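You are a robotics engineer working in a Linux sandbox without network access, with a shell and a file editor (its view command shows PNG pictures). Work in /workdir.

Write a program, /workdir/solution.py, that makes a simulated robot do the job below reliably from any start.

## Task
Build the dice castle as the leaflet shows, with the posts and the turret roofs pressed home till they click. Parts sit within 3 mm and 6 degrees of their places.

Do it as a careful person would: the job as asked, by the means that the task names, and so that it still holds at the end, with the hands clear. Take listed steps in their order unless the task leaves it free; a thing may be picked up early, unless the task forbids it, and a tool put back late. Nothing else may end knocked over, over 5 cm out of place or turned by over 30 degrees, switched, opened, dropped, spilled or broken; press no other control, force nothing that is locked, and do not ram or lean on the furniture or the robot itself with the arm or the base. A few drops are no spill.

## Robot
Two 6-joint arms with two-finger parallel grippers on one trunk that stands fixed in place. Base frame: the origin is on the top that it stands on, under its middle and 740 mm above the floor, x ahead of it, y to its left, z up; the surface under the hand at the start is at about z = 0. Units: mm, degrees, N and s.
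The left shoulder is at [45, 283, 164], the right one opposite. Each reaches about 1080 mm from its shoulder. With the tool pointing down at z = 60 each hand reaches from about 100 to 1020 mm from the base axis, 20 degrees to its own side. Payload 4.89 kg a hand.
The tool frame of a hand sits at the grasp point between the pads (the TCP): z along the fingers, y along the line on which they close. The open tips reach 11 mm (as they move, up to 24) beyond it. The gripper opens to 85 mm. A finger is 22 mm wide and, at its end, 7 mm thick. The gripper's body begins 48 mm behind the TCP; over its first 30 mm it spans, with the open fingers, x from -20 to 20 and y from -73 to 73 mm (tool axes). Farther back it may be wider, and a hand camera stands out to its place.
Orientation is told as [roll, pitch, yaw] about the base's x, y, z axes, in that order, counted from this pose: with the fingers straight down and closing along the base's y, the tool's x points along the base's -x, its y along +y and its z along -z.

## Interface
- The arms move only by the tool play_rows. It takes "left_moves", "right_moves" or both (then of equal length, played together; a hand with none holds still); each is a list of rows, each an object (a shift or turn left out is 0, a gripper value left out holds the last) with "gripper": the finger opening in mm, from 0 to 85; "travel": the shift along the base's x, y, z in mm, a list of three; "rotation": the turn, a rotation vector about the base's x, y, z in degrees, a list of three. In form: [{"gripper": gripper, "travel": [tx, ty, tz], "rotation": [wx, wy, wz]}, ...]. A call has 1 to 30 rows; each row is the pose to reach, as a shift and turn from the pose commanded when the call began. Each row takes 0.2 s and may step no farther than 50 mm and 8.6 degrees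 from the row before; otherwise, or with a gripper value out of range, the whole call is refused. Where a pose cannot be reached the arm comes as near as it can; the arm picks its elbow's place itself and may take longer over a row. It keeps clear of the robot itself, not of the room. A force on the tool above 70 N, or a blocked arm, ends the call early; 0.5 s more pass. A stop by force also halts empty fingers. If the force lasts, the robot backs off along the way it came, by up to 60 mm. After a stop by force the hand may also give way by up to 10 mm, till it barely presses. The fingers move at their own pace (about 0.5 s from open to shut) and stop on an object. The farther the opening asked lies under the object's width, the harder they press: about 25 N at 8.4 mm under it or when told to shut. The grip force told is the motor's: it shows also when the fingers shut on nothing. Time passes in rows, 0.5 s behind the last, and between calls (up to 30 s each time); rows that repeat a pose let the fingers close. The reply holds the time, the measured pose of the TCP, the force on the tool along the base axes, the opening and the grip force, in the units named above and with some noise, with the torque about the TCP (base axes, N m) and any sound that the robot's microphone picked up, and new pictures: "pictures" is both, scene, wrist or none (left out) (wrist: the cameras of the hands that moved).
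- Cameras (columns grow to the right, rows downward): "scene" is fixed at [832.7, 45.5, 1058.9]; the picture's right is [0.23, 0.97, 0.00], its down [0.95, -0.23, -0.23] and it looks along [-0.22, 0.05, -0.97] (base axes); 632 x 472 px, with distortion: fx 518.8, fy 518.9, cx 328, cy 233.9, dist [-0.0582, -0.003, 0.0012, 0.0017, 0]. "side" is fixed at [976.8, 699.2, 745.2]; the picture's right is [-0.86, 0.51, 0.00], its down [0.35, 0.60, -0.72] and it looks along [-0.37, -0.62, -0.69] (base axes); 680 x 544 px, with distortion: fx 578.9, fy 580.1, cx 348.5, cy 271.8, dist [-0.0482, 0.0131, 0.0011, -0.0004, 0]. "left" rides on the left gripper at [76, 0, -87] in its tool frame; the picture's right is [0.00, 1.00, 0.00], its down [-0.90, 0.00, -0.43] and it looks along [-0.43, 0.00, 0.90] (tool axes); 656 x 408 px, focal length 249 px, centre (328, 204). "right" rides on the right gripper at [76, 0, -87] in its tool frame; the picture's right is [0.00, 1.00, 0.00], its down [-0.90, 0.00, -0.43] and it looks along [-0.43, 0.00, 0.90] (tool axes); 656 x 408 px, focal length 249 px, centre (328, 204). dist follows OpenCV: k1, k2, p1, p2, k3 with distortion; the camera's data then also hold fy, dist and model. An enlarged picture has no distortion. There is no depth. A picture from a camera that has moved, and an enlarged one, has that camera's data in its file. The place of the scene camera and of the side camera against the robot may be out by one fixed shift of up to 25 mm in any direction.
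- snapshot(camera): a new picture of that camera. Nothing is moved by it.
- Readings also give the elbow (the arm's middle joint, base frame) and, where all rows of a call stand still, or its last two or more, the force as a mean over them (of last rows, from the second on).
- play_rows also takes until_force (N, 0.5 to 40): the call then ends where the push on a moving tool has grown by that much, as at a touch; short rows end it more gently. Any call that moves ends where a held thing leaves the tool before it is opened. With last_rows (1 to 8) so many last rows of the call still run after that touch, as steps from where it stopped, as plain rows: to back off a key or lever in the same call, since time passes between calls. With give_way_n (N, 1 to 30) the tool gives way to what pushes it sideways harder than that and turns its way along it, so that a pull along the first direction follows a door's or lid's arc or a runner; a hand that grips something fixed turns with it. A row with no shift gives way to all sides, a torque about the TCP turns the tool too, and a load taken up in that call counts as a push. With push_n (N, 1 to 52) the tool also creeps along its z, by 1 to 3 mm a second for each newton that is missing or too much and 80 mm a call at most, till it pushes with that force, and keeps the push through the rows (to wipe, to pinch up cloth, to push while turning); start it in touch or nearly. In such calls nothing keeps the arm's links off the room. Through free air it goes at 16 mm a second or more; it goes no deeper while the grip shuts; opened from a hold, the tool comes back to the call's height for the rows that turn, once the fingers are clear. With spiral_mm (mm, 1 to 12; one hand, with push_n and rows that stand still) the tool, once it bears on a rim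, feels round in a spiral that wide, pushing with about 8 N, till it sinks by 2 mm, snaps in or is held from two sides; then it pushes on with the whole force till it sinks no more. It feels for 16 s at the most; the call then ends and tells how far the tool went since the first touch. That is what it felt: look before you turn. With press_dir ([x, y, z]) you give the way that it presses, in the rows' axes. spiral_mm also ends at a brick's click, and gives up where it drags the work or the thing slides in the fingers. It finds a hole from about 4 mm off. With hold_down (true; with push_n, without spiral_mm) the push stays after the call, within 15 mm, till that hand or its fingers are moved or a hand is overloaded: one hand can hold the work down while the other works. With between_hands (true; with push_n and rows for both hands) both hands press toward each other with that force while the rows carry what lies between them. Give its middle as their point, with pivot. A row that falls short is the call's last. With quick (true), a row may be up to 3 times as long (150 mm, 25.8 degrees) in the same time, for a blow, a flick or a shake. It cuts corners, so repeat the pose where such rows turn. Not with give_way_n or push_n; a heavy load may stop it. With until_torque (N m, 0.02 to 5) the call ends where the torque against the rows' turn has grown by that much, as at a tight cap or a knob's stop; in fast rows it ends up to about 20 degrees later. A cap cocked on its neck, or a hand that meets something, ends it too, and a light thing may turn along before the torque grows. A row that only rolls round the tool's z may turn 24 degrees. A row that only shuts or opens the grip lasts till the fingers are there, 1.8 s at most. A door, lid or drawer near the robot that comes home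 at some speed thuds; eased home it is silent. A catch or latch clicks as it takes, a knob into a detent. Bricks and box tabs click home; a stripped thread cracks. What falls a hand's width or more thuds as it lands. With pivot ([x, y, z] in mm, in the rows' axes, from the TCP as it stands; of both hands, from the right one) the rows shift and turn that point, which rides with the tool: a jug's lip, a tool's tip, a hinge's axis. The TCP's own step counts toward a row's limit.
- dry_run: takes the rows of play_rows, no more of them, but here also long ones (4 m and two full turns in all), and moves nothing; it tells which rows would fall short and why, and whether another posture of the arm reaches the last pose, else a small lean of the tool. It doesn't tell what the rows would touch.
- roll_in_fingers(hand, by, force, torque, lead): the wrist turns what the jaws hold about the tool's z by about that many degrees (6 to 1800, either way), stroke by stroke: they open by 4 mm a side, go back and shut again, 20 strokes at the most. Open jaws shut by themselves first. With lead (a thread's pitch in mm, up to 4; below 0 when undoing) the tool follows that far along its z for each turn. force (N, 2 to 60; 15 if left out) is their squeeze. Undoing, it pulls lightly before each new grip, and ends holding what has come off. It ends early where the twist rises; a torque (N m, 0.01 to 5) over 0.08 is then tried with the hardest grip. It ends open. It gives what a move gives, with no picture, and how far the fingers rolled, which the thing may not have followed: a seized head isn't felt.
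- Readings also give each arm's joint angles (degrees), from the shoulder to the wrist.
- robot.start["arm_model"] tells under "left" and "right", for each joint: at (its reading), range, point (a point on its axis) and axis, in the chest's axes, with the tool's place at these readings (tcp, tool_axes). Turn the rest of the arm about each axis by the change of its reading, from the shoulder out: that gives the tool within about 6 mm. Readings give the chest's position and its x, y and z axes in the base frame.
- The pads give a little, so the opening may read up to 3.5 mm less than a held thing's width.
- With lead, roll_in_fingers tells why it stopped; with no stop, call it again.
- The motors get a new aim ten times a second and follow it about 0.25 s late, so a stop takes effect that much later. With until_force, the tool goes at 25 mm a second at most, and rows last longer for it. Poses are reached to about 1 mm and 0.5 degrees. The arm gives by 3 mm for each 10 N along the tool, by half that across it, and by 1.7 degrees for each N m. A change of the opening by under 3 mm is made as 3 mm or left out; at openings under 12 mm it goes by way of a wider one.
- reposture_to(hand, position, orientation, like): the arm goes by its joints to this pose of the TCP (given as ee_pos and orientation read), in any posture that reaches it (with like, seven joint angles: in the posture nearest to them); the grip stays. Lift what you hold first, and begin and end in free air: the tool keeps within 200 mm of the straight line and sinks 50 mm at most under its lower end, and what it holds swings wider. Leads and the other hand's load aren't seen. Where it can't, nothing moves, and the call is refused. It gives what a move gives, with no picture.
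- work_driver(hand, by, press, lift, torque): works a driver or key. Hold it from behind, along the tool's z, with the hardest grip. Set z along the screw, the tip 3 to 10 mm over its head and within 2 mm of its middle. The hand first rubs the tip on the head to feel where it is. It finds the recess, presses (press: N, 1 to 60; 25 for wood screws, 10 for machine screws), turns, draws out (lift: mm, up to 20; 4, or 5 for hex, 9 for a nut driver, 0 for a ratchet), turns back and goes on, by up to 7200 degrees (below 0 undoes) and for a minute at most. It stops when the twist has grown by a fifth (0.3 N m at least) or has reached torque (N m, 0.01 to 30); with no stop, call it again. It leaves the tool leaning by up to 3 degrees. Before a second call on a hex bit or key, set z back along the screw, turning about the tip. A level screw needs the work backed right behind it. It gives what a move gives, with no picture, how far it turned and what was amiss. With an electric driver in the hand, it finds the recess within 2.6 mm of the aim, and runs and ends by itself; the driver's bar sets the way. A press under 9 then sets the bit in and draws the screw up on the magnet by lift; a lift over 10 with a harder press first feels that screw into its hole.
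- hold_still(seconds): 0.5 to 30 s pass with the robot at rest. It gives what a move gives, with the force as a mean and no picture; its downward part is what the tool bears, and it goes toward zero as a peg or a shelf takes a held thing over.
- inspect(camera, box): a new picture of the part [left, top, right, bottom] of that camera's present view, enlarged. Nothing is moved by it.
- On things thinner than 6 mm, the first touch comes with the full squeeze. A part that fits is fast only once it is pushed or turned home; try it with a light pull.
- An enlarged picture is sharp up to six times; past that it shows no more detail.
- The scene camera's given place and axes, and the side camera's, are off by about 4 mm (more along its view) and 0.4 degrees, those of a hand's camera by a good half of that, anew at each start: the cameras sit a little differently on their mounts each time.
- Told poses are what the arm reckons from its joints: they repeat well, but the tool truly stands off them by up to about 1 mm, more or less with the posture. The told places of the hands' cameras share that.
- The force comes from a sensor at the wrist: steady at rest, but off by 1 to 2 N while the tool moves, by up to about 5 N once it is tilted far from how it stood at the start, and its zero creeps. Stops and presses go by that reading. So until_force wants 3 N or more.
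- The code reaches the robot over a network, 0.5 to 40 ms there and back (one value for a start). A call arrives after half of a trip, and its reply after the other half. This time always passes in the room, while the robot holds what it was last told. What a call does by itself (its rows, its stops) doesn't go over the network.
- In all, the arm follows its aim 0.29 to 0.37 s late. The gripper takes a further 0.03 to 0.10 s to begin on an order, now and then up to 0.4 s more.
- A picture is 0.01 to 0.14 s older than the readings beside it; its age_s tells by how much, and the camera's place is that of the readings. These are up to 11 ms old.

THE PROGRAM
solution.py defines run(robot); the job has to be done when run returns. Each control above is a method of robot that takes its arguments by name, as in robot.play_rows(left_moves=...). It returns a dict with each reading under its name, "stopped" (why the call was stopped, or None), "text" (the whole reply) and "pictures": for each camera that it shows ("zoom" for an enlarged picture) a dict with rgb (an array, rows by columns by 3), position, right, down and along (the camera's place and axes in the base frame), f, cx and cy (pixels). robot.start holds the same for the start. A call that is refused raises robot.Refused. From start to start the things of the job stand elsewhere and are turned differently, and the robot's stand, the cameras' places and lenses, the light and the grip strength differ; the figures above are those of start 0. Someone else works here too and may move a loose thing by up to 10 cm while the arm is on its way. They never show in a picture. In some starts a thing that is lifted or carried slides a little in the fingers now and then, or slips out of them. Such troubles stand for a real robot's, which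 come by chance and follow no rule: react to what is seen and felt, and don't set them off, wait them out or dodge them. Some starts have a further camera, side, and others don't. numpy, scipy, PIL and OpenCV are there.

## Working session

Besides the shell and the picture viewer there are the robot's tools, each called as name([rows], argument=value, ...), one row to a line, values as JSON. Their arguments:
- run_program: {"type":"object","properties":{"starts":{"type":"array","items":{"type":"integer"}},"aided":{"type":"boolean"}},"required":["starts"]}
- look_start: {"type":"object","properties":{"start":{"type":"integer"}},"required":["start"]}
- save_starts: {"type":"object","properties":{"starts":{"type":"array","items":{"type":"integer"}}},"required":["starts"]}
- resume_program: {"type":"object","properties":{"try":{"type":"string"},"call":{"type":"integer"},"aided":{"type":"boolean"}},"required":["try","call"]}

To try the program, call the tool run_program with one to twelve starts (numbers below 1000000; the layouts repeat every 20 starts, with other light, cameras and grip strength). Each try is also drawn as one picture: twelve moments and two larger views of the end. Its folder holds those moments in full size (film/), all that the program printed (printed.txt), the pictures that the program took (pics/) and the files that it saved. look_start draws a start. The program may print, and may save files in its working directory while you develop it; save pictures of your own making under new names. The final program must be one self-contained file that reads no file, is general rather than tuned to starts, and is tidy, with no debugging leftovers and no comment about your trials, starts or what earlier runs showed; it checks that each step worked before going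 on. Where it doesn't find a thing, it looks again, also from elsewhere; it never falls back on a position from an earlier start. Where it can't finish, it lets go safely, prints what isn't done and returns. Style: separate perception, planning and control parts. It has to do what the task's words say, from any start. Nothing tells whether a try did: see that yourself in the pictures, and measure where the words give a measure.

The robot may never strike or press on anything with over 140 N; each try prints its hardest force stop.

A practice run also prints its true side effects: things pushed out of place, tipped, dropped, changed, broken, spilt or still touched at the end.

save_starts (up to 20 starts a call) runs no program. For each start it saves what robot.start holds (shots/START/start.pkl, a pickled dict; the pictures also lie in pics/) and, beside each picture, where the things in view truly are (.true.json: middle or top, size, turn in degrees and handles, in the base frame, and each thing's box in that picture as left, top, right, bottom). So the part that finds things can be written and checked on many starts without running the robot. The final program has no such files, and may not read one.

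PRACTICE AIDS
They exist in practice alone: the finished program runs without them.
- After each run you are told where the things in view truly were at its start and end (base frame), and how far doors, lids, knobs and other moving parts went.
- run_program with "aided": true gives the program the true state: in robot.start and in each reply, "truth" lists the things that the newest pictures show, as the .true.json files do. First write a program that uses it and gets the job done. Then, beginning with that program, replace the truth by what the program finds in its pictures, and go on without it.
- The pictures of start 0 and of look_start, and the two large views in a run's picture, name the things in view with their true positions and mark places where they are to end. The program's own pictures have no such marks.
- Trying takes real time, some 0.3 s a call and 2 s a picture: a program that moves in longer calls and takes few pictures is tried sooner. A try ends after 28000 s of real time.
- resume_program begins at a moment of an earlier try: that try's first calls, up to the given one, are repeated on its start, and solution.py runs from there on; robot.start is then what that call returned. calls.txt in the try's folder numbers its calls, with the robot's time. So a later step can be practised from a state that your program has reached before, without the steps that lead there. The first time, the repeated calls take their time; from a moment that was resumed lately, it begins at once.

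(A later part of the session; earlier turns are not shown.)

```bash
cd /workdir; cat src/f_plan.py src/g_choose.py
```

```text
# ======================================================================================
# Planning: the arms' kinematics, free room, and routes
# ======================================================================================

class Kinematics:
    """Closed-form model of one six-joint arm; a left arm is handled as a mirrored right one."""

    def __init__(self, model, chest):
        point, axis = np.array(model["point"]) + chest, np.array(model["axis"])
        self.mirror = np.diag([1.0, np.sign(axis[0][2]), 1.0, 1.0])
        self.foot = apply(self.mirror, point[0])
        self.limits = np.delete(np.array(model["range"]), 2, axis=0)
        across = lambda a, b, along: np.linalg.norm(np.cross(point[a] - point[b], unit(axis[along])))
        self.upper, self.fore, self.neck = across(3, 1, 1), across(4, 3, 1), across(6, 5, 6)
        self.offset = abs((point[5] - point[0]) @ axis[1])
        self.shoulder = abs((point[1] - point[0]) @ axis[1])
        self.tool = abs((np.array(model["tcp"]) + chest - point[5]) @ axis[6])

    def joints(self, pose):
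        """Joint angles for a tool pose with the elbow up, or None where it is out of reach."""
        pose = self.mirror @ pose @ np.diag([1.0, self.mirror[1, 1], 1.0, 1.0])
        x_tool, z_tool = pose[:3, 0], pose[:3, 2]
        wrist = pose[:3, 3] - self.tool * z_tool - self.foot
        radius = np.hypot(wrist[0], wrist[1])
        if radius <= self.offset:
            return None
        pan = np.arctan2(wrist[1], wrist[0]) - np.arcsin(self.offset / radius)
        out, inward = np.array([np.cos(pan), np.sin(pan), 0]), np.array([-np.sin(pan), np.cos(pan), 0])
        swing = np.arccos(np.clip(z_tool @ inward, -1, 1))
        neck = unit(np.cross(z_tool, inward))
        knuckle = wrist - self.neck * neck
        reach, height = knuckle @ out, knuckle[2]
        bend = (reach ** 2 + height ** 2 - self.upper ** 2 - self.fore ** 2) / (2 * self.upper * self.fore)
        if abs(bend) >= 1:
            return None
        elbow = np.arccos(bend)
        lift = np.arctan2(reach, height) - np.arctan2(self.fore * np.sin(elbow), self.upper + self.fore * bend)
        pitch = lift + elbow - np.arctan2(-neck[2], neck @ out)
        roll = np.arctan2(x_tool @ np.cross(neck, z_tool), -x_tool @ neck)
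        angles = np.degrees([pan, lift, elbow, pitch, swing, roll])
        angles[3] = (angles[3] - self.limits[3, 0]) % 360 + self.limits[3, 0]
        return angles

    def chain(self, angles):
        """The tool pose and the corners of the arm's links, from the shoulder to the wrist."""
        pan, lift, elbow, pitch, swing, roll = np.radians(angles)
        out, inward = np.array([np.cos(pan), np.sin(pan), 0]), np.array([-np.sin(pan), np.cos(pan), 0])
        lean = lambda angle: out * np.sin(angle) + Z * np.cos(angle)
        neck = lean(lift + elbow - pitch + np.pi / 2)
        bend = self.foot + self.upper * lean(lift)
        knuckle = bend + self.fore * lean(lift + elbow)
        wrist = knuckle + self.offset * inward + self.neck * neck
        z_tool = inward * np.cos(swing) + np.cross(inward, neck) * np.sin(swing)
        x_tool = np.cross(neck, z_tool) * np.sin(roll) - neck * np.cos(roll)
        pose = frame(wrist + self.tool * z_tool, np.column_stack([x_tool, np.cross(z_tool, x_tool), z_tool]))
        corners = [self.foot + self.shoulder * inward, bend + self.shoulder * inward, bend, knuckle,
                   knuckle + self.offset * inward, wrist]
        return self.mirror @ pose @ np.diag([1.0, self.mirror[1, 1], 1.0, 1.0]), apply(self.mirror, corners)

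    def reach(self, pose):
        """Joint angles for a pose that keeps well off the limits and singularities, else None."""
        angles = self.joints(pose)
        if angles is None or np.any(angles < self.limits[:, 0] + 5) or np.any(angles > self.limits[:, 1] - 5):
            return None
        return angles if angles[2] > 22 and 18 < angles[4] < 162 else None


@functools.lru_cache(maxsize=None)
def rod_shape(length, radius):
    return Shape([lathe([(radius, -0.8 * radius), (radius, length + 0.8 * radius)], sides=8)])


def fingertip(opening):
    """How far the finger tips reach beyond the TCP."""
    return float(np.sqrt(57.5 ** 2 - (opening / 2 - 5.7) ** 2) - 33)


@functools.lru_cache(maxsize=None)
def hand_shape(opening, with_camera=True):
    half, tip = opening / 2, fingertip(opening)
    solids = [box((-20, 20), (-74, 74), (-100, -48)), lathe([(41, -300), (41, -97)], sides=12)]
    if with_camera:
        solids.append(box((36, 103), (-17, 17), (-137, -81)))
    for side in (-1, 1):
        across = lambda inner, outer: (side * inner, side * outer)
        solids += [box((-11, 11), across(half, half + 7.5), (tip - 37.5, tip)),
                   box((-9, 9), across(half + 7, half + 14), (tip - 40, tip - 6)),
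                   box((-14.5, 14.5), across(half + 2, half + 34), (tip - 54, tip - 36)),
                   box((-20, 20), across(half + 2, half / 2 + 55), (-52, tip - 48))]
    return Shape(solids, skin_step=10)


class Body:
    """An arm at some joint angles: its links as rows of balls, its hand, and the thing in it (posed in the tool)."""

    BALLS = (3, 11, 3, 11, 4, 3, 2)
    UPPER_ARM, WRIST = np.s_[:14], np.s_[28:]

    def __init__(self, kinematics, angles, opening, load=None):
        self.kinematics, self.angles, self.opening, self.load = kinematics, angles, opening, load
        self.tool, (shoulder, upper, elbow, fore, knuckle, wrist) = kinematics.chain(angles)
        inward = unit(upper - elbow)
        self.links = [(shoulder - 50 * inward, shoulder + 22 * inward, 62), (shoulder, upper, 62),
                      (upper + 10 * inward, elbow, 60), (elbow, fore, 46), (fore - 20 * inward, knuckle, 44),
                      (knuckle, wrist, 44), (wrist, wrist - 15 * self.tool[:3, 2], 44)]
        self.centres = np.vstack([start + np.outer(np.arange(count) / (count - 1), end - start)
                                  for (start, end, _), count in zip(self.links, self.BALLS)])
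        self.radii = np.repeat([radius for _, _, radius in self.links], self.BALLS)
        self.solids = [(hand_shape(round(opening)), self.tool)] + ([(load.shape, self.tool @ load.pose)] if load else [])

    def at(self, pose):
        """The same arm with its tool at that pose, or None where it can't reach."""
        angles = self.kinematics.reach(pose)
        return None if angles is None else self.bent(angles)

    def bent(self, angles):
        return Body(self.kinematics, angles, self.opening, self.load)

    def holding(self, opening, load=None):
        return Body(self.kinematics, self.angles, opening, load)

    def skin(self):
        return np.vstack([apply(pose, shape.skin) for shape, pose in self.solids])

    def screens(self, own_camera=False):
        """The arm as (shape, pose) pairs that stand in a camera's way."""
        rods = [(rod_shape(round(float(np.linalg.norm(end - start))), radius), shift(*start) @ align(Z, end - start))
                for start, end, radius in self.links]
        return [(hand_shape(round(self.opening), not own_camera), self.tool)] + rods

    def gap_to(self, other, cap):
        """The free distance to the other arm; links keep farther apart than hands."""
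        links = np.min(cdist(self.centres, other.centres) - self.radii[:, None] - other.radii)
        if links > 400:
            return cap
        hands = [np.min(cdist(a.skin[::3], b.centres) - b.radii) for a, b in ((self, other), (other, self))]
        tips = [shape.clearance(apply(inverse(pose), other.skin), cap + 5) for shape, pose in self.solids]
        return min(links - 30, min(hands) - 20, min(tips) - 5)


class Room:
    """What an arm has to keep clear of: the table, the things on it, and the other arm."""

    def __init__(self, mat, leaflet, things, other=None):
        self.mat, self.other = mat, other
        self.board = apply(leaflet.pose, leaflet.shape.skin) if leaflet else np.full((1, 3), 1e4)
        self.points = np.vstack([apply(thing.pose, thing.shape.skin) for thing in things] + [self.board])
        self.tree, self.board_tree = cKDTree(self.points), cKDTree(self.board)

    def gap_of(self, shape, pose, cap):
        """The free distance (at most cap) between a posed shape and the table or anything on it."""
        corners = apply(pose, shape.vertices)
        low, high = corners.min(axis=0) - cap, corners.max(axis=0) + cap
        gap = min(cap, np.min(corners[:, 2] - self.mat.height(corners)) + 0.7) if low[2] < MAT_THICKNESS else cap
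        near = self.points[np.all((self.points > low) & (self.points < high), axis=1)]
        return shape.clearance(apply(inverse(pose), near), gap) if gap > 0 else gap

    def gap(self, body, cap):
        """The free distance (at most cap) round an arm, less the extra room that its links need."""
        centres, radii = body.centres[body.UPPER_ARM.stop:], body.radii[body.UPPER_ARM.stop:]
        distances = np.minimum(self.tree.query(centres, distance_upper_bound=80 + cap)[0], centres[:, 2] - MAT_THICKNESS)
        hand, own = apply(body.tool, body.solids[0][0].vertices), np.s_[:body.WRIST.start + 3]
        gap = min(cap, np.min(distances - radii) - 10, np.min(cdist(hand, body.centres[own]) - body.radii[own]))
        for shape, pose in body.solids:
            gap = self.gap_of(shape, pose, gap) if gap > 0 else gap
        return min(gap, body.gap_to(self.other, gap)) if self.other and gap > 0 else gap

    def brush(self, body):
        """How far the upper arm comes into the room that it should leave to the leaflet."""
        distances = self.board_tree.query(body.centres[body.UPPER_ARM], distance_upper_bound=100)[0]
        return max(0.0, np.max(body.radii[body.UPPER_ARM] + 8 - distances))

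    def passable(self, body, corners, margin=14):
        """Whether joint-wise moves through these corners keep the margin, or near the ends what the ends have."""
        ends = [body.bent(corners[0]), body.bent(corners[-1])]
        gaps, brush = [self.gap(end, margin) for end in ends], max(self.brush(end) for end in ends)
        stops = between(corners, 16)
        for index in np.random.default_rng(0).permutation(len(stops)):
            moved = body.bent(stops[index])
            need = min([margin] + [gap + 0.15 * max(gap_between(moved.tool, end.tool)[0] - 15, 0)
                                   for gap, end in zip(gaps, ends)]) - 1.5
            if self.brush(moved) > brush + 3 or self.gap(moved, margin) < need:
                return False
        return True

    def route(self, body, goal):
        """Joint angles to go through, from where the arm is to the goal pose; None if no way is found.

        Long ways lead over the top of everything, since things may have been moved since they were seen.
        """
        end = body.at(goal)
        if end is None:
            return None
        raised = lambda body, z: body.kinematics.reach(shift(z=max(z - body.skin[:, 2].min(), 0)) @ body.tool)
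        ways = [[raised(body, z), raised(end, z)] for z in (165, 205, 270, 340)]
        is_short = np.hypot(*(goal - body.tool)[:2, 3]) < 40 and gap_between(goal, body.tool)[1] < 20
        ways.insert(0 if is_short else len(ways), [])
        dice = np.random.default_rng(0)
        for _ in range(60):
            middle = (body.angles + end.angles) / 2 + dice.normal((0, -10, -5, 0, 0, 0), (12, 12, 15, 25, 25, 50))
            ways.append([raised(body, dice.uniform(150, 330)), body.kinematics.reach(body.kinematics.chain(middle)[0]),
                         raised(end, dice.uniform(150, 330))])
        for way in ways:
            corners = [body.angles] + [corner for corner in way if corner is not None] + [end.angles]
            if self.passable(body, corners):
                return corners
        return None


JOINT_LEVERS = np.radians([600, 550, 450, 250, 200, 90])    # about how far the hand moves for a degree of each


def stride(start, end):
    """Roughly how far the hand and the links move between two sets of joint angles."""
    return float(np.abs(end - start) @ JOINT_LEVERS)


def between(corners, step):
    """Joint angles along a route, about a step apart."""
    return [start + share * (end - start) for start, end in zip(corners, corners[1:])
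            for share in np.linspace(0, 1, int(stride(start, end) / step) + 2)]


def keeps_off(body, others, gap):
    return all(body.gap_to(other, gap) >= gap for other in others)


def parking_places(body, room):
    """Free postures high over an arm's own end of the mat, the nearest first."""
    side = np.sign(body.centres[0, 1])
    places = [body.at(shift(*room.mat.spot(x, side * y, z)) @ HAND_DOWN)
              for x, y, z in itertools.product((-0.8, 0, 0.8), (0.55, 0.8, 1.05, 1.3), (270, 350))]
    places = sorted(filter(None, places), key=lambda place: stride(body.angles, place.angles))
    return (place for place in places if room.brush(place) == 0 and room.gap(place, 30) >= 30)


# ======================================================================================
# Planning: how to hold a part, how to get it to its seat, and where to look from
# ======================================================================================

Hold = collections.namedtuple("Hold", "width opening tool cost")        # tool: the tool's pose in the part's frame
Reach = collections.namedtuple("Reach", "side hold pose cost")          # pose: the part's, as the hand meets it
HOVER = 55                                                              # how far from a grip the hand stops to look


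@functools.lru_cache(maxsize=None)
def holds(kind):
    """Every way to hold a part: each grip at each lean and depth, with the camera on either side."""
    found = []
    for (rank, grip), lean, side in itertools.product(enumerate(kind.grips), range(-165, 181, 15), (1, -1)):
        opening = int(np.clip(grip.width + 14, 28, 85))
        pointing, closing = apply(turn(grip.closing, lean), grip.pointing), side * np.asarray(grip.closing)
        for shallow, depth in enumerate(grip.depths):
            tool = frame(grip.middle + (depth - fingertip(grip.width)) * pointing,
                         np.column_stack([np.cross(closing, pointing), closing, pointing]))
            if hand_shape(opening).clearance(apply(inverse(tool), kind.shape.skin), 5) > 4:
                found.append(Hold(grip.width, opening, tool, rank + 0.4 * shallow + 0.1 * abs(lean) / 90))
    return found


def lean_cost(tool):
    return (np.degrees(np.arccos(np.clip(-tool[..., 2, 2], -1, 1))) / 55) ** 2


def posture_cost(room, body):
    """Straining postures cost more; one that may touch the leaflet is the last resort."""
    brush = room.brush(body)
    strain = max(abs(body.angles[5]) - 100, 0) / 100 + max(45 - body.angles[2], 0) / 30
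    return strain + (0.15 * brush if brush < 8 else 12 + 0.3 * brush if brush < 45 else np.inf)


class Meetings:
    """The ways in which the hands can meet a part at a pose (or its twins), to take it or to leave it there.

    Swivels are the turns about the vertical that the closing fingers may give a part that is taken.
    """

    def __init__(self, room, bodies, kind, pose, rise, swivels=(0,), preferred=None):
        self.room, self.bodies, self.kind, self.pose, self.rise = room, bodies, kind, pose, rise
        twins = [pose @ symmetry for symmetry in kind.symmetries]
        if kind.turns > 4 and abs(pose[2, 2]) < 0.9:        # a round thing on its side is held with y level
            twins = [pose @ turn(Z, np.degrees(np.arctan2(pose[2, 1], pose[2, 0])) + half) for half in (0, 180)]
        centre = apply(pose, kind.shape.centre)
        self.poses = np.array([nudged(twin, np.array([0, 0, 0, 0, 0, angle]), centre)
                               for angle in swivels for twin in twins])
        self.swivels = np.repeat(swivels, len(twins))
        self.costs = np.array([lean_cost(self.poses @ hold.tool) for hold in holds(kind)])
        self.costs += (self.swivels != 0) * 1.5 + np.abs(self.swivels) / 30
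        if preferred is not None:
            self.costs += [0.002 * gap_between(twin, preferred)[1] for twin in self.poses]
        self._best = {}

    def bound(self, index):
        return self.costs[index].min()

    def best(self, side, index):
        """The cheapest Reach for a hand with the hold of that number, or None."""
        if (side, index) not in self._best:
            best, hold = None, holds(self.kind)[index]
            for twin in np.argsort(self.costs[index]):
                if best and self.costs[index, twin] > best.cost - 0.2:
                    break
                tool = self.poses[twin] @ hold.tool
                if tool[2, 2] < 0.1 and not (self.swivels[twin] and self._fouls(hold, tool)):
                    cost = self.costs[index, twin] + self.effort(side, hold, tool)
                    best = Reach(side, hold, self.poses[twin], cost) if cost < (best.cost if best else np.inf) else best
            self._best[side, index] = best
        return self._best[side, index]

    def _fouls(self, hold, tool):
        return hand_shape(hold.opening).clearance(apply(inverse(tool) @ self.pose, self.kind.shape.skin), 4) < 3

    def effort(self, side, hold, tool):
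        """The cost of the posture; infinite unless the open hand can come and go and the part can rise freely."""
        if self.room.gap_of(hand_shape(hold.width), tool, 2) < 1.4:
            return np.inf
        costs = []
        for opening, stop in ((hold.opening, tool), (hold.opening, tool @ shift(z=-HOVER)),
                              (hold.width, shift(z=self.rise) @ tool), (hold.width, shift(z=self.rise / 2) @ tool),
                              (hold.opening, tool @ shift(z=-12)), (hold.opening, tool @ shift(z=-30))):
            body = self.bodies[side].holding(opening).at(stop)
            gap = self.room.gap(body, 6) if body else 0
            if gap < 1.4:
                return np.inf
            costs.append(posture_cost(self.room, body) + 0.08 * (6 - gap))
        return max(costs)


Plan = collections.namedtuple("Plan", "cost take give receive leave stopover", defaults=(None,) * 4)


def cost_of(plan):
    return plan.cost if plan else np.inf


def plan_carry(source, target, limit=np.inf):
    """One hand takes the part and leaves it at the target."""
    best, options = None, holds(source.kind)
    bounds = [hold.cost + source.bound(index) + target.bound(index) for index, hold in enumerate(options)]
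    for index, side in itertools.product(np.argsort(bounds), source.bodies):
        if bounds[index] >= (best.cost if best else limit):
            break
        take = source.best(side, index)
        leave = take and target.best(side, index)
        if leave and (cost := take.cost + leave.cost + take.hold.cost) < (best.cost if best else limit):
            best = Plan(cost, take, leave=leave)
    return best


def plan_regrip(source, target, limit):
    """One hand puts the part down on a free spot of the mat, from which it can be carried to the target."""
    best = None
    meetings = lambda pose: Meetings(source.room, source.bodies, source.kind, pose, source.rise)
    for release, rest in itertools.islice(stopovers(source.kind, source.pose, source.room), 64):
        first = plan_carry(source, meetings(release), limit - 2)
        onward = first and plan_carry(meetings(rest), target, limit - 2 - first.cost)
        if onward:
            best = first._replace(cost=first.cost + onward.cost + 2, stopover=rest)
            limit = best.cost - 1
            if best.cost < 5:
                break
    return best


def free_spots(room, near, radius):
    """Spots of the mat with room for a thing, those that are freest and nearest first."""
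    spots = np.array([room.mat.spot(x, y) for x in (-0.4, 0, 0.4) for y in np.linspace(-0.75, 0.75, 11)])
    freedom = np.minimum(room.tree.query(spots)[0] - radius, 70)
    merits = freedom - 0.1 * np.linalg.norm(spots - near, axis=1)
    return [spots[index] for index in np.argsort(-merits) if freedom[index] > 12]


def set_on(spot, shape, pose):
    """The pose with these axes in which a shape touches the spot's level, centred over it."""
    pose = frame(axes=pose[:3, :3])
    return shift(*spot - (*apply(pose, shape.centre)[:2], apply(pose, shape.vertices)[:, 2].min())) @ pose


def stopovers(kind, pose, room):
    """Where a part may be let go to rest upright, or as it does now: pairs of its poses before and after."""
    rests = [rest for rest, shape in kind.rests if shape is kind.shape]
    likeness = lambda rest: max((pose @ symmetry)[2, :3] @ rest[2, :3] for symmetry in kind.symmetries)
    rests = [rest for rest in rests if rest[2, 2] > 0.99 > likeness(rest)] + [max(rests, key=likeness)]
    for spot, rest in itertools.product(free_spots(room, pose[:3, 3], kind.shape.radius), rests):
        lean = turn(Y, kind.rights if rest[2, 2] > 0.99 else 0)
        for heading in range(0, 360, 45):
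            yield tuple(set_on(spot, kind.shape, turn(Z, heading) @ axes) for axes in (lean @ rest, rest))


def plan_handover(source, target):
    """One hand takes the part and hands it to the other in free air, which leaves it at the target."""
    kind, bodies = source.kind, source.bodies
    reaches = lambda meetings: sorted(filter(None, itertools.starmap(
        meetings.best, itertools.product(bodies, range(len(holds(kind)))))), key=lambda r: r.cost + r.hold.cost)
    pairs = [(take.cost + take.hold.cost + leave.cost + leave.hold.cost, take, leave)
             for take, leave in itertools.product(reaches(source)[:60], reaches(target)[:60]) if take.side != leave.side]
    for cost, take, leave in sorted(pairs, key=lambda pair: pair[0])[:400]:
        for symmetry in kind.symmetries:
            giving = take.hold._replace(tool=symmetry @ take.hold.tool)
            pose = hands_agree(giving, leave.hold) and meeting_pose(source.room, bodies, take.side, giving, leave)
            if isinstance(pose, np.ndarray):
                return Plan(cost + 3, take, take._replace(pose=pose @ symmetry), leave._replace(pose=pose), leave)
    return None


def hands_agree(giving, taking):
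    """Whether two hands can hold a part together, and come and go, without touching."""
    if angle_between(giving.tool[:3, 2], taking.tool[:3, 2]) < 70:
        return False
    stages = [(giving.width, 0, taking.opening, 20), (giving.width, 0, taking.opening, 0),
              (giving.width, 0, taking.width, 0), (giving.opening, 0, taking.width, 0),
              (giving.opening, 20, taking.width, 0)]
    return all(hand_shape(first).clearance(apply(shift(z=a) @ inverse(giving.tool) @ taking.tool @ shift(z=-b),
                                                 hand_shape(second).skin), 10) > 6.5 for first, a, second, b in stages)


def meeting_pose(room, bodies, side, giving, leave):
    """A part's pose in free air at which both hands can hold it, coming from above and from their own sides."""
    a, b = -giving.tool[:3, 2], -leave.hold.tool[:3, 2]
    across = unit(a - b)
    up = unit(a + b + 1e-3 * giving.tool[:3, 0])
    upright = frame(axes=np.array([np.cross(across, up), across, up]))
    options, spots = [], [room.mat.spot(x, y, 270) for x in (0, 0.7) for y in (0, -0.25, 0.25)]
    for spot, heading, lean in itertools.product(spots, (0, 30, -30, 60, -60), (0, -30, 30, -60)):
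        pose = shift(*spot) @ turn(Y, lean) @ turn(Z, heading + (0 if side == "left" else 180)) @ upright
        pair = [[bodies[hand].holding(hold.opening).at(pose @ hold.tool @ shift(z=-back)) for back in (0, HOVER)]
                for hand, hold in ((side, giving), (leave.side, leave.hold))]
        every = pair[0] + pair[1]
        if all(every) and all(room.gap(body, 25) > 24 for body in every) and pair[0][0].gap_to(pair[1][0], 5) > 2:
            options.append((sum(posture_cost(room, body) + lean_cost(body.tool) for body in every), len(options), pose))
    return min(options)[2] if options else None


def viewpoints(body, mount, target, directions, distances):
    """Postures (the easiest first) that put the camera at these directions and distances from a target.

    The target then shows in the part of the picture that the fingers leave free.
    """
    options = []
    for (rank, direction), (step, distance) in itertools.product(enumerate(directions), enumerate(distances)):
        for dip, roll in itertools.product((4, 15, 26), range(0, 360, 30)):
            camera = shift(*(target + distance * direction)) @ align(Z, -direction) @ turn(Z, roll) @ turn(X, -dip)
            tool = camera @ inverse(mount)
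            angles = body.kinematics.reach(tool) if tool[2, 2] < 0.1 else None
            if angles is not None:
                cost = lean_cost(tool) + stride(body.angles, angles) / 700 + 0.3 * (rank + step) + abs(dip - 15) / 40
                options.append((cost, len(options), angles))
    return (body.bent(angles) for _, _, angles in sorted(options))


def bearing(azimuth, elevation):
    return apply(turn(Z, azimuth) @ turn(Y, -elevation), X)
```

```bash
cd /workdir; cat src/j_survey.py src/k_fetch.py; cat dev/ed.py
```

```text
# ======================================================================================
# The job: looking for the things
# ======================================================================================

def patch(centre, half, height):
    """Points that span a block of space standing on the mat."""
    return np.array(list(itertools.product((-half, 0, half), (-half, 0, half), (0, height)))) + (*centre[:2], MAT_THICKNESS)


class Surveyor:
    """Takes the cameras about and fills in the scene from what they show."""

    def __init__(self, crew):
        self.crew = crew
        self.searches = 0       # each search looks from other sides than the one before

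    def first_survey(self):
        """Finds the mat, the leaflet, the base and the parts, and calibrates the hand cameras on the base."""
        crew = self.crew
        overview = self._overview()
        scene = crew.scene
        scene.unknown = [scene.unknown_space(*scene.bounds())]
        views = []
        for azimuths in ((180, 90, 0, 270), (45, 135, 225, 315)):
            views += self._sweep(azimuths)
            scene.mat = find_mat(views) or scene.mat
            if found := Search(views, scene.mat, *scene.bounds()).find({BASE: 1}):
                break
        else:
            raise Setback("the base isn't seen")
        base = found[0].thing
        views += [view for arm in crew.arms.values() for view in crew.look_round(
            apply(base.pose, base.shape.vertices), (45, 315) if arm.side == "left" else (135, 225), 300, 65, arms=[arm])]
        self._calibrate(views, base)
        scene.castle = [base]
        self._collect_kit(views)
        self._place_leaflet(overview, views)
        scene.unknown = []

    def _overview(self):
        """Finds the mat and the leaflet in the room's camera, with the arms farther aside if need be."""
        crew = self.crew
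        pictures = crew.link.readings["pictures"]
        for attempt in range(3):
            views = {name: crew.fixed_view(pictures[name]) for name in ("scene", "side") if name in pictures}
            mat, leaflet = find_mat(views.values()), find_leaflet(views["scene"])
            if mat and (leaflet is not None or attempt == 2):
                crew.scene = Scene(mat, None if leaflet is None else Thing(LEAFLET, leaflet))
                return views["scene"]
            for arm in crew.arms.values():
                arm.line(shift(0, 60 * np.sign(arm.pose[1, 3]), 40) @ arm.pose)
            pictures = crew.link.call("snapshot", camera="scene")["pictures"]
        raise Setback("the mat isn't seen")

    def _sweep(self, azimuths):
        """Views of both halves of the mat."""
        mat, crew = self.crew.scene.mat, self.crew
        views = []
        for side, sign in (("left", 1), ("right", -1)):
            points = patch(mat.spot(-0.2, 0.52 * sign), 0.55 * mat.half[1], 100)
            views += crew.look_round(points, [sign * azimuth for azimuth in azimuths], 380, arms=[crew.arms[side]])
        return views

    def _calibrate(self, views, base):
        base.pose, mounts = calibrate(views, base, {side: arm.mount for side, arm in self.crew.arms.items()})
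        base.pose = levelled(base.pose, MAT_THICKNESS + BASE_HEIGHT)
        for side, arm in self.crew.arms.items():
            arm.mount = mounts[side]
        for view in views:
            view.camera = view.tool @ mounts[view.side]

    def _place_leaflet(self, overview, views):
        """The room's camera stands off its told place; the kit tells by how much, and so where the leaflet is."""
        scene = self.crew.scene
        kit = Fit(scene.things(), spread(13, 0.4), [overview], most=120, pivot=overview.camera[:3, 3])
        if scene.leaflet and kit.support > 0.4:
            overview.camera = inverse(kit.motion) @ overview.camera
            guess = Thing(LEAFLET, levelled(inverse(kit.motion) @ scene.leaflet.pose, 0))
            fit = Fit([guess], spread((8, 8, 1), (0.2, 0.2, 1.5)), [overview])
            scene.leaflet.pose = fit.pose if fit.support > 0.6 else guess.pose

    def _collect_kit(self, views):
        """The tall things come first, since they hide the others in part."""
        scene = self.crew.scene
        counts = collections.Counter(step.kind for step in STEPS)
        tall = {kind: count for kind, count in counts.items() if kind.slender}
        for wanted in (tall | {STAND: 2}, counts - collections.Counter(tall)):
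            self._collect(Search(views, scene.mat, *scene.bounds(), scene.things()), wanted, standing=True)

    def _collect(self, search, wanted, standing=False):
        found = search.find({kind: count for kind, count in wanted.items() if count}, standing)
        for sighting in found:
            self.crew.scene.add(sighting)
        return [sighting.thing for sighting in found]

    def _views_round(self, points, distance):
        scene = self.crew.scene
        self.searches += 1
        scene.unknown = [scene.unknown_space(points.min(axis=0), points.max(axis=0))]
        try:
            return self.crew.look_round(points, np.array([30, 150, 270]) + 47 * (self.searches % 5), distance, 50)
        finally:
            scene.unknown = []

    def search_near(self, kind, centre, half, height):
        """Looks for a thing round a place from several sides; adds it to the scene and returns it, or None."""
        scene, points = self.crew.scene, patch(centre, half, height)
        views = self._views_round(points, max(210, 2.5 * half))
        low, high = points.min(axis=0) - (10, 10, MAT_THICKNESS), points.max(axis=0) + 10
        search = Search(views, scene.mat, low, high, scene.things(), float(np.clip(half / 25, 1.5, 3)))
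        return next(iter(self._collect(search, {kind: 1})), None)

    def search_everywhere(self, kind):
        scene = self.crew.scene
        self.searches += 1
        views = self._sweep(np.array([180, 90, 0, 270]) + 23 * (self.searches % 4))
        return next(iter(self._collect(Search(views, scene.mat, *scene.bounds(), scene.things()), {kind: 1})), None)

    def examine(self, thing):
        """Takes a closer look at a loose thing; returns it as it is now found."""
        self.crew.scene.loose.remove(thing)
        top = apply(thing.pose, thing.shape.vertices)[:, 2].max()
        found = self.search_near(thing.kind, thing.centre, thing.shape.radius + 12, max(top, 45))
        if found is None:
            raise Lost(thing)
        found.examined = True
        return found

    def find_again(self, thing):
        """Looks for a thing that was moved or has dropped, first round where it was."""
        if thing.kind is BASE:
            return self._find_castle()
        reach = min(thing.shape.radius, 50) + 105
        height = max(np.ptp(thing.shape.vertices, axis=0).max(), 60)
        return self.search_near(thing.kind, thing.centre, reach, height) or self.search_everywhere(thing.kind)

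    def _find_castle(self):
        scene = self.crew.scene
        points = patch(scene.castle[0].centre, 200, 10 + max(thing.centre[2] for thing in scene.castle))
        views = self._views_round(points, 380)
        low, high = points.min(axis=0) - Z * MAT_THICKNESS, points.max(axis=0)
        for sighting in Search(views, scene.mat, low, high, scene.loose + scene.holders).find({BASE: 1}):
            scene.move_castle(sighting.thing.pose)
        fit = Fit(scene.castle, spread((4, 4, 1), (0.2, 0.2, 2)), views, scene.loose + scene.holders, most=150)
        if fit.support < 0.4:
            raise Lost(scene.castle[0])
        scene.move_castle(fit.pose)


# ======================================================================================
# The job: fetching a part
# ======================================================================================

LIFT = 25       # how far a part is drawn straight up when taken


class Fetcher:
    """Gets a part into a hand that holds it as its seat requires."""

    def __init__(self, crew, surveyor):
        self.crew, self.surveyor = crew, surveyor
        self.origin = None      # where the part in hand was taken from

    def _meetings(self, thing, step):
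        scene, kind = self.crew.scene, thing.kind
        room = scene.room(without=[thing])
        bodies = {side: arm.body.holding(85) for side, arm in self.crew.arms.items()}
        swivels = (0, 15, -15) if not thing.stands else (0, 25, -25, 45, -45) if kind is BANNER else (0,)
        return (Meetings(room, bodies, kind, thing.pose, LIFT, swivels),
                Meetings(room, bodies, kind, scene.seat(step), step.travel + LIFT, preferred=thing.pose))

    def plan(self, thing, step):
        """The best way to get a thing to a step's seat: in one hand, by a stopover, or from hand to hand."""
        source, target = self._meetings(thing, step)
        best = plan_carry(source, target)
        if cost_of(best) > 6:
            best = min(best, plan_handover(source, target), key=cost_of)
        if cost_of(best) > (3 if thing.kind.rights else 8) and not thing.stands:
            best = min(best, plan_regrip(source, target, cost_of(best)), key=cost_of)
        return best

    def choose(self, step):
        """A loose part for a step, and the plan for it."""
        parts = [thing for thing in self.crew.scene.loose if thing.kind is step.kind]
        parts = parts or list(filter(None, [self.surveyor.search_everywhere(step.kind)]))
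        if len(parts) > 1:
            parts.sort(key=lambda thing: cost_of(plan_carry(*self._meetings(thing, step), limit=3)))
        options = []
        for thing in parts:
            thing = thing if thing.stands or thing.examined else self.surveyor.examine(thing)
            options.append((thing, self.plan(thing, step)))
            if cost_of(options[-1][1]) < 12:
                break
        if not any(plan for _, plan in options):
            for thing, _ in options:
                thing.examined = thing.stands = False
            raise NoWay(f"no {step.kind.name} can be reached" if parts else f"no {step.kind.name} is seen")
        return min(options, key=lambda option: cost_of(option[1]))

    def fetch(self, step):
        """Returns the arm that holds the part."""
        for _ in range(4):
            thing, plan = self.choose(step)
            arm = self.take(plan.take, thing)
            if plan.give:
                arm = self.hand_over(arm, plan)
            if plan.stopover is None:
                arm.load.pose = arm.load.pose @ inverse(plan.leave.pose) @ self.crew.scene.seat(step)
                return arm
            self.set_down(arm, plan.leave.pose, plan.stopover)
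        raise Setback(f"the {step.kind.name} doesn't come to lie as wanted")

    def grasp(self, arm, reach, thing, uncertainty):
        """Looks at a thing from just before it, then moves in and shuts the fingers on it."""
        crew, hold = self.crew, reach.hold
        tool, pose = reach.pose @ hold.tool, thing.pose
        for _ in range(3):
            view = crew.look(arm, apply(pose, thing.shape.vertices * 1.15))
            fit = Fit([(thing.shape, pose)], uncertainty, [view], crew.scene.things(thing))
            if fit.support < 0.4:
                raise Lost(thing)
            moved, pose, tool = gap_between(tool, fit.motion @ tool)[0], fit.pose, fit.motion @ tool
            if moved < 5:
                break
            arm.line(tool @ shift(z=-HOVER))
        arm.line(tool @ shift(z=12 - HOVER))
        arm.feel(tool @ shift(z=12 - HOVER), tool, 5, last=6)
        if gap_between(arm.pose, tool)[0] > 3 or not -4 < arm.grip(0) - hold.width < 2.5:
            arm.grip(hold.opening)
            arm.line(tool @ shift(z=-HOVER))
            raise Lost(thing)
        arm.load = Thing(thing.kind, inverse(hold.tool))

    def take(self, reach, thing):
        arm, tool = self.crew.arms[reach.side], reach.pose @ reach.hold.tool
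        self.crew.travel(arm, tool @ shift(z=-HOVER), reach.hold.opening, [tool, shift(z=LIFT) @ tool])
        per_mm = np.degrees(1 / thing.shape.radius)
        self.grasp(arm, reach, thing, spread((2.5, 2.5, 0.8), np.array([0.7, 0.7, 1.5]) * per_mm))
        self.crew.scene.loose.remove(thing)
        self.origin = arm.carried.pose
        arm.line(shift(z=LIFT) @ arm.pose)
        return arm

    def hand_over(self, giver, plan):
        taker, tool = self.crew.other(giver), plan.receive.pose @ plan.receive.hold.tool
        self.crew.travel(giver, plan.give.pose @ plan.give.hold.tool)
        self.crew.travel(taker, tool @ shift(z=-HOVER), plan.receive.hold.opening, alone=True)
        giver.check_load()
        try:
            self.grasp(taker, plan.receive, Thing(giver.load.kind, plan.receive.pose), spread(2, 3))
        except Lost as lost:
            giver.check_load()
            raise Setback(f"the {lost.thing.kind.name} can't be taken over") from lost
        giver.let_go()
        return taker

    def set_down(self, arm, release, rest):
        """Lowers the part in hand by feel to a pose, and lets it go; rest is the pose that it should then take."""
        kind, tool = arm.load.kind, release @ inverse(arm.load.pose)
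        self.crew.travel(arm, shift(z=LIFT) @ tool, onward=[tool])
        arm.feel(shift(z=LIFT) @ tool, shift(z=-8) @ tool, 4, last=16)
        self.crew.scene.loose.append(Thing(kind, rest))
        arm.let_go()

    def put_aside(self, arm):
        """Frees a hand of its part: back where it came from, else resting on a free spot, else just set on one."""
        room, part = self.crew.scene.room(), arm.carried
        hold = Hold(round(arm.body.opening), min(round(arm.body.opening) + 14, 85), inverse(arm.load.pose), 0)
        meetings = Meetings(room, {arm.side: arm.body.holding(85)}, part.kind, part.pose, LIFT)
        spots = [set_on(spot, part.shape, part.pose) for spot in free_spots(room, part.centre, part.shape.radius)]
        places = [(self.origin @ symmetry,) * 2 for symmetry in part.kind.symmetries[:1]]
        places += [*itertools.islice(stopovers(part.kind, part.pose, room), 64), *zip(spots, spots)]
        for (release, rest), limit in ((place, limit) for limit in (5, 30) for place in places):
            tool = release @ hold.tool
            if tool[2, 2] < 0.1 and meetings.effort(arm.side, hold, tool) < limit:
                return self.set_down(arm, release, rest)
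        raise NoWay(f"there is no place to put the {part.kind.name} down")

def edit(p,*pairs):
    p='/workdir/src/'+p if '/' not in p else p
    s=open(p).read()
    for a,b in pairs:
        if isinstance(a,tuple):
            i=s.index(a[0]); j=s.index(a[1],i+1) if a[1] else len(s); s=s[:i]+b+s[j:]
        else:
            assert s.count(a)==1,(p,a,s.count(a))
            s=s.replace(a,b)
    open(p,'w').write(s)
```

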